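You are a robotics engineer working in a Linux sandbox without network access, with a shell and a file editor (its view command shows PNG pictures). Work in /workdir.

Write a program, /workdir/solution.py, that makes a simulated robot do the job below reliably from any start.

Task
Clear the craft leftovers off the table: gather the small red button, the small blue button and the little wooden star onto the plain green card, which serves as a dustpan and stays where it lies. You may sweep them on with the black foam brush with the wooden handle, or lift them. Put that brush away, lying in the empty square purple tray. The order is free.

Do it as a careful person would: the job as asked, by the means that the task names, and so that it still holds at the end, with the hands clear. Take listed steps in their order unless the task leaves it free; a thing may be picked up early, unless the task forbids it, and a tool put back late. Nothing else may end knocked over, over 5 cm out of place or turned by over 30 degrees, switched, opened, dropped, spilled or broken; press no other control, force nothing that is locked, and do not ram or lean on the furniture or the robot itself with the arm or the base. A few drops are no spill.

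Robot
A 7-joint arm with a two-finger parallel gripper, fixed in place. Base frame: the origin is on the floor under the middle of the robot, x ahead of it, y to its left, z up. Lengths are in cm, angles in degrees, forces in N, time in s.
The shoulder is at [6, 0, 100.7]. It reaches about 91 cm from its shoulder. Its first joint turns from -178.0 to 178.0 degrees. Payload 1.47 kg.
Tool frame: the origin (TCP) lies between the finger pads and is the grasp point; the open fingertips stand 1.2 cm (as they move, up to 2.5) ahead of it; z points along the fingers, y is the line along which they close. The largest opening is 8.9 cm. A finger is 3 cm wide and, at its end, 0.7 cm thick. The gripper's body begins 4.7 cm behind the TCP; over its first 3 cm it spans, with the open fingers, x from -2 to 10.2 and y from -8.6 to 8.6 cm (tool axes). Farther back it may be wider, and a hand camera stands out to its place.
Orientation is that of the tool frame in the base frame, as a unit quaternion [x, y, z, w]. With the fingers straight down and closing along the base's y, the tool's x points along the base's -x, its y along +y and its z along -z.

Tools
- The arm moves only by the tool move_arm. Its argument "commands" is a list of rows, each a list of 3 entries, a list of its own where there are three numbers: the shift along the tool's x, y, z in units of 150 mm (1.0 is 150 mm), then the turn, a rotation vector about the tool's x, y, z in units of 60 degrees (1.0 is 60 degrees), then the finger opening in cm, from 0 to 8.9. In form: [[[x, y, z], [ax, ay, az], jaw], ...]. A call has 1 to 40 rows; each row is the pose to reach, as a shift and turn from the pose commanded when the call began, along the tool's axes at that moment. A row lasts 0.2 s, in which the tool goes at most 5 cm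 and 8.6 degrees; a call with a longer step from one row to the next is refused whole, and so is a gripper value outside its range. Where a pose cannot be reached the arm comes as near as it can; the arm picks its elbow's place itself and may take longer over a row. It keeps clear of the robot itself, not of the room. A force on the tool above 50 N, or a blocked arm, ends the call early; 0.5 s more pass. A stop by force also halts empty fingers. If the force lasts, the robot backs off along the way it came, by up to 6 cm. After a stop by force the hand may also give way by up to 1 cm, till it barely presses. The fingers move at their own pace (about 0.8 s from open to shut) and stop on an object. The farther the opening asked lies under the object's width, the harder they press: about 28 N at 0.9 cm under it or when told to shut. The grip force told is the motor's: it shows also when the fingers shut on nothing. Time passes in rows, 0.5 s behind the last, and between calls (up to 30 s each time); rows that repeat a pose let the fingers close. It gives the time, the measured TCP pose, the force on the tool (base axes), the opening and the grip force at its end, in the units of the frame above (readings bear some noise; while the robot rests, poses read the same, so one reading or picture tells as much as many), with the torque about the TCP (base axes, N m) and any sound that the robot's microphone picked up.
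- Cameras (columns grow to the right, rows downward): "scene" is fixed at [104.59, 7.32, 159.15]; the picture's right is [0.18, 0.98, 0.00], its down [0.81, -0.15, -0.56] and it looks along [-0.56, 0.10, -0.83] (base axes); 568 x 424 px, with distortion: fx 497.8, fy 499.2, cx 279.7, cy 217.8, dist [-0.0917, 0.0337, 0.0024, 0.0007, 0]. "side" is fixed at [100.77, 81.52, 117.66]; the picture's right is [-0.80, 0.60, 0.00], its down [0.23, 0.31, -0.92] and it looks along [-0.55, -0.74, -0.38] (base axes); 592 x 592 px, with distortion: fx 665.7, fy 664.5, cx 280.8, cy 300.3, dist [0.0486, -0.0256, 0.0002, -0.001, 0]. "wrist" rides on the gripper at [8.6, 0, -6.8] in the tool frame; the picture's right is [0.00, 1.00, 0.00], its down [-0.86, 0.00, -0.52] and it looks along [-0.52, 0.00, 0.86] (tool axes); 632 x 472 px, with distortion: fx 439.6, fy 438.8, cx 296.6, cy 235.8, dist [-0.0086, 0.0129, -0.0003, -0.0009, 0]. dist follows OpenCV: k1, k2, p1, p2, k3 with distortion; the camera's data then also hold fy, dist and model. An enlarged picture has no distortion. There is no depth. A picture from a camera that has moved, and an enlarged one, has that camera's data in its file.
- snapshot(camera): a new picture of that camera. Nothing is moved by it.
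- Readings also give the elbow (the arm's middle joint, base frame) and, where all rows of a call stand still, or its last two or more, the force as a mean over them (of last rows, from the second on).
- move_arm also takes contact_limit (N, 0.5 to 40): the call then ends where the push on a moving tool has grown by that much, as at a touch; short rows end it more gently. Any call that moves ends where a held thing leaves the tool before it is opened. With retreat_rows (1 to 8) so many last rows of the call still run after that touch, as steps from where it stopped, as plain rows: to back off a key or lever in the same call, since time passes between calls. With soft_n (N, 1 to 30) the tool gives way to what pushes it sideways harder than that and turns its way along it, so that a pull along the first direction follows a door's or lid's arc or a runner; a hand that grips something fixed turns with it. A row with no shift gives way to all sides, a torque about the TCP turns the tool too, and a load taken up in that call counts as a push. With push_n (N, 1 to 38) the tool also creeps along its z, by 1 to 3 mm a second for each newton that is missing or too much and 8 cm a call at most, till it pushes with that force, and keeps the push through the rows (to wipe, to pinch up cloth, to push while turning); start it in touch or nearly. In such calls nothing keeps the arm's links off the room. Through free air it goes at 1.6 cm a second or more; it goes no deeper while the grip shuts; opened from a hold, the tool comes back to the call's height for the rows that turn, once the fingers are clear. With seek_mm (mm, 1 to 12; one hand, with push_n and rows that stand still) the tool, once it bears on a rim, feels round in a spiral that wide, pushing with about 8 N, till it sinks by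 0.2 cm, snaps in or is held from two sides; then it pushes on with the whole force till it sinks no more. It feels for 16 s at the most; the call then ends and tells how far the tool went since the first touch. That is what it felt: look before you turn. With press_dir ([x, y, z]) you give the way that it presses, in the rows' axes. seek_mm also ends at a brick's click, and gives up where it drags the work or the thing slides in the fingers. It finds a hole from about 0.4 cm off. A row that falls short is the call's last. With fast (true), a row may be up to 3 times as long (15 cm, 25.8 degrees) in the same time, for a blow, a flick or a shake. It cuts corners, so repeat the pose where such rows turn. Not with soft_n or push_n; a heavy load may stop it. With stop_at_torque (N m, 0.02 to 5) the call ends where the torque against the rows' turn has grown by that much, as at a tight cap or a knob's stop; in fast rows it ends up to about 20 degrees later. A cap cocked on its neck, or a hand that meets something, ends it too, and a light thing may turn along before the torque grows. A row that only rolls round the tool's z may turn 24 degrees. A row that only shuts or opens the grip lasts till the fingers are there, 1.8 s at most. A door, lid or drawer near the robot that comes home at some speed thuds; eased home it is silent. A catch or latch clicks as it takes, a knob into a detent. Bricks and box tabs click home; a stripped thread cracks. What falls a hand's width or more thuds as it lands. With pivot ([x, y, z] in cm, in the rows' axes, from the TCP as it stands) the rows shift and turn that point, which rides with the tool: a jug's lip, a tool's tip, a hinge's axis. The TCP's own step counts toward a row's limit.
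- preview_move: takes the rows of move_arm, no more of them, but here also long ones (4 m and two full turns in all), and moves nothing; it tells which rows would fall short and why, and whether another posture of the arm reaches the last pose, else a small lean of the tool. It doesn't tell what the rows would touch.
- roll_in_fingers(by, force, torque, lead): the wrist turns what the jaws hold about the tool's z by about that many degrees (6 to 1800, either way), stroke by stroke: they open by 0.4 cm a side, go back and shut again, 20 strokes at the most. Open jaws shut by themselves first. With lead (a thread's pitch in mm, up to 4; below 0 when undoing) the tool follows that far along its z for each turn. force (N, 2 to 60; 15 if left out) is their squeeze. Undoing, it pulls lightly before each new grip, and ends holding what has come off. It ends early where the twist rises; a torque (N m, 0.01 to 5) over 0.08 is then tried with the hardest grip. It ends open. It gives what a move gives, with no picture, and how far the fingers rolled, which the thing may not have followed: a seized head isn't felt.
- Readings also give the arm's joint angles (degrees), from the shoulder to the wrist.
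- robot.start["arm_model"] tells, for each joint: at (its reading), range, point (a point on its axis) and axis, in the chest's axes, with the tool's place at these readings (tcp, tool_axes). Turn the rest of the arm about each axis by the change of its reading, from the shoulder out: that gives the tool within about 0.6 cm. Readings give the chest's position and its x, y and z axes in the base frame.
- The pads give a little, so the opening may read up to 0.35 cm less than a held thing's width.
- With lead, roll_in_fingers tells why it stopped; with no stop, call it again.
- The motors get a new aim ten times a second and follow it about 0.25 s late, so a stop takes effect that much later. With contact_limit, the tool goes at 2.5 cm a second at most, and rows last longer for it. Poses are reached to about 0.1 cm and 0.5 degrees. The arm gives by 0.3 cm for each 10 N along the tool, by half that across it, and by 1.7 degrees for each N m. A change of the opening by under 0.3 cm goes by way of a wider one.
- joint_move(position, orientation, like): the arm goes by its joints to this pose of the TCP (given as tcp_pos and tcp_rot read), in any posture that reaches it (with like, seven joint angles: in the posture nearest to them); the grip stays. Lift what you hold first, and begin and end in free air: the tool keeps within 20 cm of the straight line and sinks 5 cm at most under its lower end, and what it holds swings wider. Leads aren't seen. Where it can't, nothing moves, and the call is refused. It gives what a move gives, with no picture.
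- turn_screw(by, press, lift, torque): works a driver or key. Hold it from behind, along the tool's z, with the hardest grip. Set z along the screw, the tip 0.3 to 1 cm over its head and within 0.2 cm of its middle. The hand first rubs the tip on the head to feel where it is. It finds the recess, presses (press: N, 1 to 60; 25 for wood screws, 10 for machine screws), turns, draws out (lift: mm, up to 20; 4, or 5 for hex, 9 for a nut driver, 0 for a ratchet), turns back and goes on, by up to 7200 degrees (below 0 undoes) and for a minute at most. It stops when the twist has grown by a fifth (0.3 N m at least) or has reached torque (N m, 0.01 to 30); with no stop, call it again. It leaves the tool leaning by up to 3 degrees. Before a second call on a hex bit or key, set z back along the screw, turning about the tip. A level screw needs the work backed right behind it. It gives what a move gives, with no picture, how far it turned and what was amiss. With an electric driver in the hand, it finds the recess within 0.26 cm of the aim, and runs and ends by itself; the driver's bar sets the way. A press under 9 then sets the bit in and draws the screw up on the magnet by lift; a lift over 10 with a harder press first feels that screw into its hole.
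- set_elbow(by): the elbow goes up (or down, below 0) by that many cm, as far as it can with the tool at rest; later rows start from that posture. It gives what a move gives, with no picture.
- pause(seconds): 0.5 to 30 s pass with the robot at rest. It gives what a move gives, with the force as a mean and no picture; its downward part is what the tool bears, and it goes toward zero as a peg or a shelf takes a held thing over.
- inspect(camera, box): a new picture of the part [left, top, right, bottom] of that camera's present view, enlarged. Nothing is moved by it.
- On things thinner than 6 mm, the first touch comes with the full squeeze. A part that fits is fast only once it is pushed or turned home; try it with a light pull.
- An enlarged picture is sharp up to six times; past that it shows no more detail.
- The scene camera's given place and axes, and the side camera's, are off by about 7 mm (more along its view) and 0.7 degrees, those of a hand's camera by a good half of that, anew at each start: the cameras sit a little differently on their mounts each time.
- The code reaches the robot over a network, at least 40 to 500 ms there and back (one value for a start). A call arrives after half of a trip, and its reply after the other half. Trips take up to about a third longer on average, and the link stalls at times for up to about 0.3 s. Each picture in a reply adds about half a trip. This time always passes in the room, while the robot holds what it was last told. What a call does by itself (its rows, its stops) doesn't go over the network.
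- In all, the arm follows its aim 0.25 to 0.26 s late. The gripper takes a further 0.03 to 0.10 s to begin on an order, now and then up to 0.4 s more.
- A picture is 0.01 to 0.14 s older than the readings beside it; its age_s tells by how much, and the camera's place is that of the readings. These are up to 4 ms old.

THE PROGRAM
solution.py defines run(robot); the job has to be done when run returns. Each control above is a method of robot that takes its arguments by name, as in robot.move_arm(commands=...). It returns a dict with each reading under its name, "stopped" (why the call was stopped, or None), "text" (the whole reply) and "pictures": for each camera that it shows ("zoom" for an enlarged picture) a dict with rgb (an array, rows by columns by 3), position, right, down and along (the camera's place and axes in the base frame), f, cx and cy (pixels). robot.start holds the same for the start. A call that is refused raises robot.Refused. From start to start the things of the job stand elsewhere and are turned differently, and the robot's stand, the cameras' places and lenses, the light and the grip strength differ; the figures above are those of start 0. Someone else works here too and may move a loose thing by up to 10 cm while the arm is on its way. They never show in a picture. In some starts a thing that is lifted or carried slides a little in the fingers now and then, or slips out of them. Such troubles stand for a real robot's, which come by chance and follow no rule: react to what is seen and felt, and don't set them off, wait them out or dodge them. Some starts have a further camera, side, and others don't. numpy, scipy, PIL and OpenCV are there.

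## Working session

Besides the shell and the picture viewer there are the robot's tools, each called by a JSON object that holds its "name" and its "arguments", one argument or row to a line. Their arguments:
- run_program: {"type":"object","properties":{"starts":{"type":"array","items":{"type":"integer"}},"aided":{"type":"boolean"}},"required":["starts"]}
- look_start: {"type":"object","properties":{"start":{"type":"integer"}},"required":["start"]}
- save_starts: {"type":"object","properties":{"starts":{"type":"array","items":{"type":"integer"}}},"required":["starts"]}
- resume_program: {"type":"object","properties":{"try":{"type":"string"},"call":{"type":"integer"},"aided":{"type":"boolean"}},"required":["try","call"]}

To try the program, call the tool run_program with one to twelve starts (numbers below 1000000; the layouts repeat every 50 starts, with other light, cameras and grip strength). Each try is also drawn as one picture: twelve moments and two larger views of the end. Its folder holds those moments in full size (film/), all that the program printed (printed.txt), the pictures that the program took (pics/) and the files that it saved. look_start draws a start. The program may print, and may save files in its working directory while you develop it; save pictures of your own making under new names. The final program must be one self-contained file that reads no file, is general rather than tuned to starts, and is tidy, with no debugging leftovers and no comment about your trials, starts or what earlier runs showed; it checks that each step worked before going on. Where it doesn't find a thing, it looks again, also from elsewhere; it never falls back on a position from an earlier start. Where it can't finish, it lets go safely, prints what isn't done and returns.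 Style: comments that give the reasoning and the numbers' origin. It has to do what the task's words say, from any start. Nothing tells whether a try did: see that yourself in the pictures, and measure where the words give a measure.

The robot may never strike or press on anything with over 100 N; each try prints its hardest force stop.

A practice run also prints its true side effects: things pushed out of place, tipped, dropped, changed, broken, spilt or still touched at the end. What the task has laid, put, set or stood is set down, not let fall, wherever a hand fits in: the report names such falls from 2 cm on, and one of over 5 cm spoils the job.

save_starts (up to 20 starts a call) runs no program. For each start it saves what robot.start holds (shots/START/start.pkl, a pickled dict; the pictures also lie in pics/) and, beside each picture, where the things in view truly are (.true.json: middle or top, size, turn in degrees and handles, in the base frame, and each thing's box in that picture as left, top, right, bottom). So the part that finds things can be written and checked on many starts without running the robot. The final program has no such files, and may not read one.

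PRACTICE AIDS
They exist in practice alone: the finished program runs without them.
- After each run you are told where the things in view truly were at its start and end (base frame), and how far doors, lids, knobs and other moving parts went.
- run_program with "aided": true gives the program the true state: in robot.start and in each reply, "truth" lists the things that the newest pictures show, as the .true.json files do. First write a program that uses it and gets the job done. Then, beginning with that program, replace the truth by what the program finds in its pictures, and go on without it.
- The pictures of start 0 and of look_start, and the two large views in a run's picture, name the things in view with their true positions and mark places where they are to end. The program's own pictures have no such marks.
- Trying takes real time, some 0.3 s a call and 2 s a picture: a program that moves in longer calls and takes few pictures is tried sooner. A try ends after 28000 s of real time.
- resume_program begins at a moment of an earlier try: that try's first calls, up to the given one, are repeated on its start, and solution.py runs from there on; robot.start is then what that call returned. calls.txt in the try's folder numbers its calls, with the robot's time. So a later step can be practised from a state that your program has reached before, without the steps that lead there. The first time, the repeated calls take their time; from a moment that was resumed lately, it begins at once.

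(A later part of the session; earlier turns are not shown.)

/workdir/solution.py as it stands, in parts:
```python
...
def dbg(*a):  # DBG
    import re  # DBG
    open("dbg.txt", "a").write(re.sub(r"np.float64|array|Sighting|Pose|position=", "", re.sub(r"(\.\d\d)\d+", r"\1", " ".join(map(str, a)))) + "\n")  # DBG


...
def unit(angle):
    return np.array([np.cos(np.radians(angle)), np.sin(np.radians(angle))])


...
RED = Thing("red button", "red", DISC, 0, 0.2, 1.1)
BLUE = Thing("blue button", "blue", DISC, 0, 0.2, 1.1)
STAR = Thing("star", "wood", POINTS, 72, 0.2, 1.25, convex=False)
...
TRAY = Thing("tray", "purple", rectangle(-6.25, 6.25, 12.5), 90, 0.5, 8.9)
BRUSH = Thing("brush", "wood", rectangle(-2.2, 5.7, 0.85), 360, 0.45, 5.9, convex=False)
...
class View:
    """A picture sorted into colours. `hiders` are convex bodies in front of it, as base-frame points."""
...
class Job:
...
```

{"name": "run_program", "arguments": {
  "starts": [2,7,8,103,16,17,18,19]
}}

```text
start 2: the program ran to its end; ended at 180 s after 103 calls; force stops 0; side effects: none; picture: runs/014_start2/film.png
truly, at the start (base frame, cm): button middle [64.1, 24.6, 76.2], turned 168.0 degrees; card blank middle [46.6, 29.4, 76.0], turned -178.0 degrees; button middle [68.3, 14.6, 76.2], turned 15.0 degrees; wooden star middle [46.2, 8.4, 76.2], turned -37.0 degrees; foam paste brush middle [59.8, -6.0, 76.4], turned -13.0 degrees; die tray middle [51.4, -35.5, 76.5], turned 165.0 degrees; frosted plastic shim middle [81.5, -18.5, 76.0], turned -97.0 degrees
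truly, at the end (base frame, cm): button middle [46.7, 28.9, 76.2], turned -169.0 degrees; card blank middle [46.6, 29.1, 76.0], turned -178.0 degrees; button middle [46.1, 26.0, 76.2], turned 4.0 degrees; wooden star middle [46.6, 32.2, 76.2], turned -27.0 degrees; foam paste brush middle [51.6, -35.3, 76.8], turned 31.0 degrees; die tray middle [51.4, -35.5, 76.5], turned 165.0 degrees; ink pad middle [87.0, 34.7, 76.7], turned -96.0 degrees; cutting plate middle [79.5, 3.1, 76.1], turned -85.0 degrees; ink pad lid middle [85.0, 44.5, 76.6], turned -81.0 degrees
Done: both buttons and the star lie on the card, and the brush lies in the tray.

start 7: the program ran to its end; ended at 172 s after 103 calls; force stops 0; side effects: none; picture: runs/014_start7/film.png
truly, at the start (base frame, cm): button middle [67.5, 16.2, 76.2], turned -53.0 degrees; card blank middle [54.0, 8.2, 76.0], turned 89.0 degrees; button middle [58.5, -0.1, 76.2], turned -163.0 degrees; wooden star middle [68.1, 21.6, 76.2], turned 105.0 degrees; foam paste brush middle [58.7, -9.5, 76.4], turned -58.0 degrees; die tray middle [56.9, -25.2, 76.5], turned 140.0 degrees
truly, at the end (base frame, cm): button middle [53.9, 9.4, 76.2], turned -28.0 degrees; card blank middle [54.0, 8.2, 76.0], turned 89.0 degrees; button middle [51.7, 7.2, 76.2], turned -164.0 degrees; wooden star middle [56.1, 7.1, 76.2], turned 40.0 degrees; foam paste brush middle [56.8, -25.3, 76.8], turned -85.0 degrees; die tray middle [57.0, -25.3, 76.5], turned 140.0 degrees; cutting plate middle [79.5, 3.1, 76.1], turned -85.0 degrees; magnetic sheet middle [86.7, 12.0, 76.3], turned -93.0 degrees; cutting plate middle [86.7, 12.0, 76.1], turned -93.0 degrees; bare clear stamp middle [89.6, 18.1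, 76.1], turned -104.0 degrees; piece of tape middle [91.2, 8.7, 76.5], turned -93.0 degrees; card strip middle [91.2, 11.6, 76.5], turned -93.0 degrees; frosted plastic shim middle [81.5, -18.5, 76.0], turned -97.0 degrees; ink pad middle [87.0, 34.7, 76.7], turned -96.0 degrees
truly, parts that move: torn end flap turns from 75 (shut) to 0 (open) degrees: -0 at the start, -0 to -0 on the way, -0 at the end; calendar door turns from 0 (shut) to 115 (open) degrees: -0 at the start, -0 to 7 on the way, -0 at the end; calendar door turns from 0 (shut) to 115 (open) degrees: -0 at the start, -0 to -0 on the way, -0 at the end; calendar door turns from 0 (shut) to 115 (open) degrees: -0 at the start, -0 to -0 on the way, -0 at the end; calendar door turns from 0 (shut) to 115 (open) degrees: 3 at the start, 3 to 3 on the way, 3 at the end; calendar door turns from 0 (shut) to 115 (open) degrees: 7 at the start, 7 to 7 on the way, 7 at the end
Done: both buttons and the star lie on the card, and the brush lies in the tray.

start 8: the program ran to its end; ended at 181 s after 115 calls; force stops 0; side effects: none; picture: runs/014_start8/film.png
truly, at the start (base frame, cm): button middle [52.8, 26.8, 76.2], turned 168.0 degrees; card blank middle [50.3, 6.0, 76.0], turned -144.0 degrees; button middle [68.0, -1.5, 76.2], turned 60.0 degrees; wooden star middle [47.6, 47.6, 76.2], turned 26.0 degrees; foam paste brush middle [63.1, 16.5, 76.4], turned 173.0 degrees; die tray middle [61.5, -16.4, 76.5], turned -94.0 degrees
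truly, at the end (base frame, cm): button middle [49.3, 5.4, 76.2], turned 119.0 degrees; card blank middle [50.4, 6.0, 76.0], turned -144.0 degrees; button middle [52.5, 5.0, 76.2], turned 67.0 degrees; wooden star middle [49.7, 8.6, 76.2], turned 117.0 degrees; foam paste brush middle [61.2, -16.1, 76.8], turned 131.0 degrees; die tray middle [61.5, -16.4, 76.5], turned -94.0 degrees; cutting plate middle [79.5, 3.1, 76.1], turned -85.0 degrees; magnetic sheet middle [86.7, 12.0, 76.3], turned -93.0 degrees; cutting plate middle [86.7, 12.0, 76.1], turned -93.0 degrees; frosted plastic shim middle [81.5, -18.5, 76.0], turned -97.0 degrees; bare clear stamp middle [89.6, 18.1, 76.1], turned -104.0 degrees; card strip middle [91.2, 11.6, 76.5], turned -93.0 degrees
truly, parts that move: torn end flap turns from 75 (shut) to 0 (open) degrees: -0 at the start, -0 to -0 on the way, -0 at the end; calendar door turns from 0 (shut) to 115 (open) degrees: 7 at the start, 7 to 7 on the way, 7 at the end; calendar door turns from 0 (shut) to 115 (open) degrees: -0 at the start, -0 to -0 on the way, -0 at the end; calendar door turns from 0 (shut) to 115 (open) degrees: 7 at the start, 7 to 7 on the way, 7 at the end
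Setback (star): it slipped out of the fingers.
Done: both buttons and the star lie on the card, and the brush lies in the tray.

start 103: the program ran to its end; ended at 156 s after 103 calls; force stops 0; side effects: none; picture: runs/014_start103/film.png
truly, at the start (base frame, cm): button middle [61.5, 44.4, 76.2], turned -115.0 degrees; card blank middle [44.9, 17.6, 76.0], turned -38.0 degrees; button middle [42.6, 7.2, 76.2], turned 3.0 degrees; wooden star middle [61.1, 22.5, 76.2], turned -67.0 degrees; foam paste brush middle [49.4, -13.3, 76.4], turned -57.0 degrees; die tray middle [58.1, -32.8, 76.5], turned -56.0 degrees; card front middle [71.0, 51.5, 76.0], turned -87.0 degrees; ink pad lid middle [80.0, 39.5, 76.6], turned -81.0 degrees
truly, at the end (base frame, cm): button middle [45.8, 16.9, 76.2], turned -141.0 degrees; card blank middle [44.9, 17.6, 76.0], turned -38.0 degrees; button middle [42.6, 16.6, 76.2], turned 8.0 degrees; wooden star middle [45.3, 20.3, 76.2], turned 15.0 degrees; foam paste brush middle [57.8, -33.1, 76.8], turned -101.0 degrees; die tray middle [58.1, -32.8, 76.5], turned -56.0 degrees; cutting plate middle [74.5, -1.9, 76.1], turned -85.0 degrees; magnetic sheet middle [81.7, 7.0, 76.3], turned -93.0 degrees; cutting plate middle [81.7, 7.0, 76.1], turned -93.0 degrees; ink pad middle [82.0, 29.7, 76.7], turned -96.0 degrees; bare clear stamp middle [84.6, 13.1, 76.1], turned -104.0 degrees; ink pad lid middle [80.0, 39.5, 76.6], turned -81.0 degrees; card strip middle [86.2, 6.6, 76.5], turned -93.0 degrees
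truly, parts that move: torn end flap turns from 75 (shut) to 0 (open) degrees: -0 at the start, -0 to -0 on the way, -0 at the end; folder flap turns from 0 (shut) to 165 (open) degrees: -0.2 at the start, -0.2 to -0.2 on the way, -0.2 at the end; punch lever turns from 0 (shut) to 14 (open) degrees: -0 at the start, -0 to -0 on the way, -0 at the end; calendar door turns from 0 (shut) to 115 (open) degrees: -0 at the start, -0 to -0 on the way, -0 at the end; calendar door turns from 0 (shut) to 115 (open) degrees: 7 at the start, 7 to 7 on the way, 7 at the end; calendar door turns from 0 (shut) to 115 (open) degrees: -0 at the start, -0 to -0 on the way, -0 at the end; calendar door turns from 0 (shut) to 115 (open) degrees: -0 at the start, -0 to -0 on the way, -0 at the end; calendar door turns from 0 (shut) to 115 (open) degrees: 7 at the start, 7 to 7 on the way, 7 at the end
Done: both buttons and the star lie on the card, and the brush lies in the tray.

start 16: the program ran to its end; ended at 155 s after 102 calls; force stops 0; side effects: none; picture: runs/014_start16/film.png
truly, at the start (base frame, cm): button middle [68.3, 13.1, 76.2], turned 158.0 degrees; card blank middle [58.0, 4.5, 76.0], turned 64.0 degrees; button middle [66.3, 25.9, 76.2], turned -151.0 degrees; wooden star middle [50.2, 13.7, 76.2], turned 167.0 degrees; foam paste brush middle [57.0, -11.9, 76.4], turned -4.0 degrees; die tray middle [63.6, -26.5, 76.5], turned 7.0 degrees
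truly, at the end (base frame, cm): button middle [58.6, 5.5, 76.2], turned 84.0 degrees; card blank middle [58.0, 4.5, 76.0], turned 64.0 degrees; button middle [59.5, 2.4, 76.2], turned -153.0 degrees; wooden star middle [55.5, 4.2, 76.2], turned 159.0 degrees; foam paste brush middle [63.8, -26.6, 76.8], turned -37.0 degrees; die tray middle [63.6, -26.5, 76.5], turned 7.0 degrees; cutting plate middle [79.5, -1.9, 76.1], turned -85.0 degrees; magnetic sheet middle [86.7, 7.0, 76.3], turned -93.0 degrees; cutting plate middle [86.7, 7.0, 76.1], turned -93.0 degrees; bare clear stamp middle [89.6, 13.1, 76.1], turned -104.0 degrees; piece of tape middle [91.2, 3.7, 76.5], turned -93.0 degrees; card strip middle [91.2, 6.6, 76.5], turned -93.0 degrees; frosted plastic shim middle [81.5, -23.5, 76.0], turned -97.0 degrees; ink pad middle [87.0, 29.7, 76.7], turned -96.0 degrees; torn end flap middle [95.4, 18.2, 76.7], turned to -0.0 degrees (shut 75.0, open 0.0); calendar door middle [98.5, 1.5, 77.7], turned to -0.0 degrees (shut 0.0, open 115.0)
truly, parts that move: torn end flap turns from 75 (shut) to 0 (open) degrees: -0 at the start, -0 to -0 on the way, -0 at the end; calendar door turns from 0 (shut) to 115 (open) degrees: -0 at the start, -0 to 7 on the way, -0 at the end; folder flap turns from 0 (shut) to 165 (open) degrees: -0.2 at the start, -0.2 to -0.2 on the way, -0.2 at the end; calendar door turns from 0 (shut) to 115 (open) degrees: -0 at the start, -0 to -0 on the way, -0 at the end; calendar door turns from 0 (shut) to 115 (open) degrees: 3 at the start, 3 to 3 on the way, 3 at the end; calendar door turns from 0 (shut) to 115 (open) degrees: 7 at the start, 7 to 7 on the way, 7 at the end; calendar door turns from 0 (shut) to 115 (open) degrees: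 -0 at the start, -0 to -0 on the way, -0 at the end
Done: both buttons and the star lie on the card, and the brush lies in the tray.

start 17: the program ran to its end; ended at 185 s after 106 calls; force stops 0; side effects: none; picture: runs/014_start17/film.png
truly, at the start (base frame, cm): button middle [62.8, 26.7, 76.2], turned -30.0 degrees; card blank middle [67.9, 20.7, 76.0], turned 102.0 degrees; button middle [54.6, 11.4, 76.2], turned 53.0 degrees; wooden star middle [55.1, 20.9, 76.2], turned 15.0 degrees; foam paste brush middle [68.1, 6.7, 76.4], turned 46.0 degrees; die tray middle [63.0, -40.3, 76.5], turned 69.0 degrees
truly, at the end (base frame, cm): button middle [67.8, 21.8, 76.2], turned -4.0 degrees; card blank middle [68.0, 20.7, 76.0], turned 102.0 degrees; button middle [66.0, 19.0, 76.2], turned 57.0 degrees; wooden star middle [70.3, 20.0, 76.2], turned -23.0 degrees; foam paste brush middle [62.8, -39.9, 76.8], turned 25.0 degrees; die tray middle [62.8, -40.0, 76.5], turned 69.0 degrees; cutting plate middle [84.5, 3.1, 76.1], turned -85.0 degrees; magnetic sheet middle [91.7, 12.0, 76.3], turned -93.0 degrees; cutting plate middle [91.7, 12.0, 76.1], turned -93.0 degrees; bare clear stamp middle [94.6, 18.1, 76.1], turned -104.0 degrees; ink pad middle [92.0, 34.7, 76.7], turned -96.0 degrees; card strip middle [96.2, 11.6, 76.5], turned -93.0 degrees; piece of tape middle [96.2, 8.7, 76.5], turned -93.0 degrees; folded tape end middle [96.2, 8.1, 76.4], turned to -0.1 degrees (shut 0.0, open 90.0); calendar door middle [104.6, 12.7, 77.7], turned to -0.0 degrees (shut 0.0, open 115.0); calendar door middle [103.5, 6.5, 77.7], turned to -0.0 degrees (shut 0.0, open 115.0)
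truly, parts that move: folded tape end turns from 0 (shut) to 90 (open) degrees: -0.1 at the start, -0.1 to -0.1 on the way, -0.1 at the end; calendar door turns from 0 (shut) to 115 (open) degrees: -0 at the start, -0 to -0 on the way, -0 at the end; calendar door turns from 0 (shut) to 115 (open) degrees: -0 at the start, -0 to -0 on the way, -0 at the end; calendar door turns from 0 (shut) to 115 (open) degrees: -0 at the start, -0 to -0 on the way, -0 at the end; folder flap turns from 0 (shut) to 165 (open) degrees: -0.2 at the start, -0.2 to -0.2 on the way, -0.2 at the end; punch lever turns from 0 (shut) to 14 (open) degrees: -0 at the start, -0 to -0 on the way, -0 at the end
Done: both buttons and the star lie on the card, and the brush lies in the tray.

start 18: the program ran to its end; ended at 158 s after 102 calls; force stops 0; side effects: none; picture: runs/014_start18/film.png
truly, at the start (base frame, cm): button middle [51.2, 21.5, 76.2], turned -40.0 degrees; card blank middle [50.5, 5.6, 76.0], turned 103.0 degrees; button middle [69.0, 21.2, 76.2], turned -80.0 degrees; wooden star middle [50.3, 35.1, 76.2], turned 145.0 degrees; foam paste brush middle [49.3, -18.7, 76.4], turned -69.0 degrees; die tray middle [64.8, -24.0, 76.5], turned -17.0 degrees; cutting plate middle [79.5, 3.1, 76.1], turned -85.0 degrees; magnetic sheet middle [86.7, 12.0, 76.3], turned -93.0 degrees; cutting plate middle [86.7, 12.0, 76.1], turned -93.0 degrees; frosted plastic shim middle [81.5, -18.5, 76.0], turned -97.0 degrees; card strip middle [91.2, 11.6, 76.5], turned -93.0 degrees; bare clear stamp middle [89.6, 18.1, 76.1], turned -104.0 degrees
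truly, at the end (base frame, cm): button middle [50.1, 6.7, 76.2], turned -17.0 degrees; card blank middle [50.5, 5.6, 76.0], turned 103.0 degrees; button middle [48.5, 3.9, 76.2], turned -84.0 degrees; wooden star middle [52.8, 5.0, 76.2], turned 84.0 degrees; foam paste brush middle [64.7, -24.2, 76.8], turned -61.0 degrees; die tray middle [64.8, -24.0, 76.5], turned -17.0 degrees; cutting plate middle [79.5, 3.1, 76.1], turned -85.0 degrees; magnetic sheet middle [86.7, 12.0, 76.3], turned -93.0 degrees; cutting plate middle [86.7, 12.0, 76.1], turned -93.0 degrees; frosted plastic shim middle [81.5, -18.5, 76.0], turned -97.0 degrees; bare clear stamp middle [89.6, 18.1, 76.1], turned -104.0 degrees; card strip middle [91.2, 11.6, 76.5], turned -93.0 degrees
truly, parts that move: folder flap turns from 0 (shut) to 165 (open) degrees: -0.2 at the start, -0.2 to -0.2 on the way, -0.2 at the end; punch lever turns from 0 (shut) to 14 (open) degrees: -0 at the start, -0 to -0 on the way, -0 at the end; torn end flap turns from 75 (shut) to 0 (open) degrees: -0 at the start, -0 to -0 on the way, -0 at the end; calendar door turns from 0 (shut) to 115 (open) degrees: 7 at the start, 7 to 7 on the way, 7 at the end; calendar door turns from 0 (shut) to 115 (open) degrees: -0 at the start, -0 to -0 on the way, -0 at the end; calendar door turns from 0 (shut) to 115 (open) degrees: -0 at the start, -0 to -0 on the way, -0 at the end
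Done: both buttons and the star lie on the card, and the brush lies in the tray.

start 19: the program ran to its end; ended at 169 s after 114 calls; force stops 0; side effects: none; picture: runs/014_start19/film.png
truly, at the start (base frame, cm): button middle [47.0, 22.8, 76.2], turned -129.0 degrees; card blank middle [53.8, 35.5, 76.0], turned -153.0 degrees; button middle [59.0, -3.9, 76.2], turned -131.0 degrees; wooden star middle [61.5, 34.0, 76.2], turned 132.0 degrees; foam paste brush middle [44.8, 7.2, 76.4], turned 92.0 degrees; die tray middle [58.7, -22.7, 76.5], turned 122.0 degrees
truly, at the end (base frame, cm): button middle [52.8, 35.0, 76.2], turned -170.0 degrees; card blank middle [53.9, 35.5, 76.0], turned -153.0 degrees; button middle [55.9, 34.0, 76.2], turned -134.0 degrees; wooden star middle [53.8, 38.0, 76.2], turned 177.0 degrees; foam paste brush middle [58.7, -22.3, 76.8], turned 77.0 degrees; die tray middle [58.7, -22.7, 76.5], turned 122.0 degrees; card front middle [71.0, 56.5, 76.0], turned -87.0 degrees; ink pad lid middle [80.0, 44.5, 76.6], turned -81.0 degrees; ink pad middle [82.0, 34.7, 76.7], turned -96.0 degrees; bare clear stamp middle [84.6, 18.1, 76.1], turned -104.0 degrees; magnetic sheet middle [81.7, 12.0, 76.3], turned -93.0 degrees; cutting plate middle [81.7, 12.0, 76.1], turned -93.0 degrees; cutting plate middle [74.5, 3.1, 76.1], turned -85.0 degrees; card front middle [71.0, 69.0, 76.0], turned -94.0 degrees; calendar door middle [91.5, 26.0, 78.7], turned to 7.0 degrees (shut 0.0, open 115.0); torn end flap middle [90.4, 23.2, 76.7], turned to -0.0 degrees (shut 75.0, open 0.0)
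truly, parts that move: calendar door turns from 0 (shut) to 115 (open) degrees: 7 at the start, -0 to 7 on the way, 7 at the end; torn end flap turns from 75 (shut) to 0 (open) degrees: -0 at the start, -0 to -0 on the way, -0 at the end; calendar door turns from 0 (shut) to 115 (open) degrees: 7 at the start, 7 to 7 on the way, 7 at the end; calendar door turns from 0 (shut) to 115 (open) degrees: -0 at the start, -0 to -0 on the way, -0 at the end; calendar door turns from 0 (shut) to 115 (open) degrees: -0 at the start, -0 to -0 on the way, -0 at the end; calendar door turns from 0 (shut) to 115 (open) degrees: -0 at the start, -0 to -0 on the way, -0 at the end; calendar door turns from 0 (shut) to 115 (open) degrees: 3 at the start, 3 to 3 on the way, 3 at the end
Setback (brush): the fingers shut to 0.0 cm, not to its width.
Done: both buttons and the star lie on the card, and the brush lies in the tray.
```

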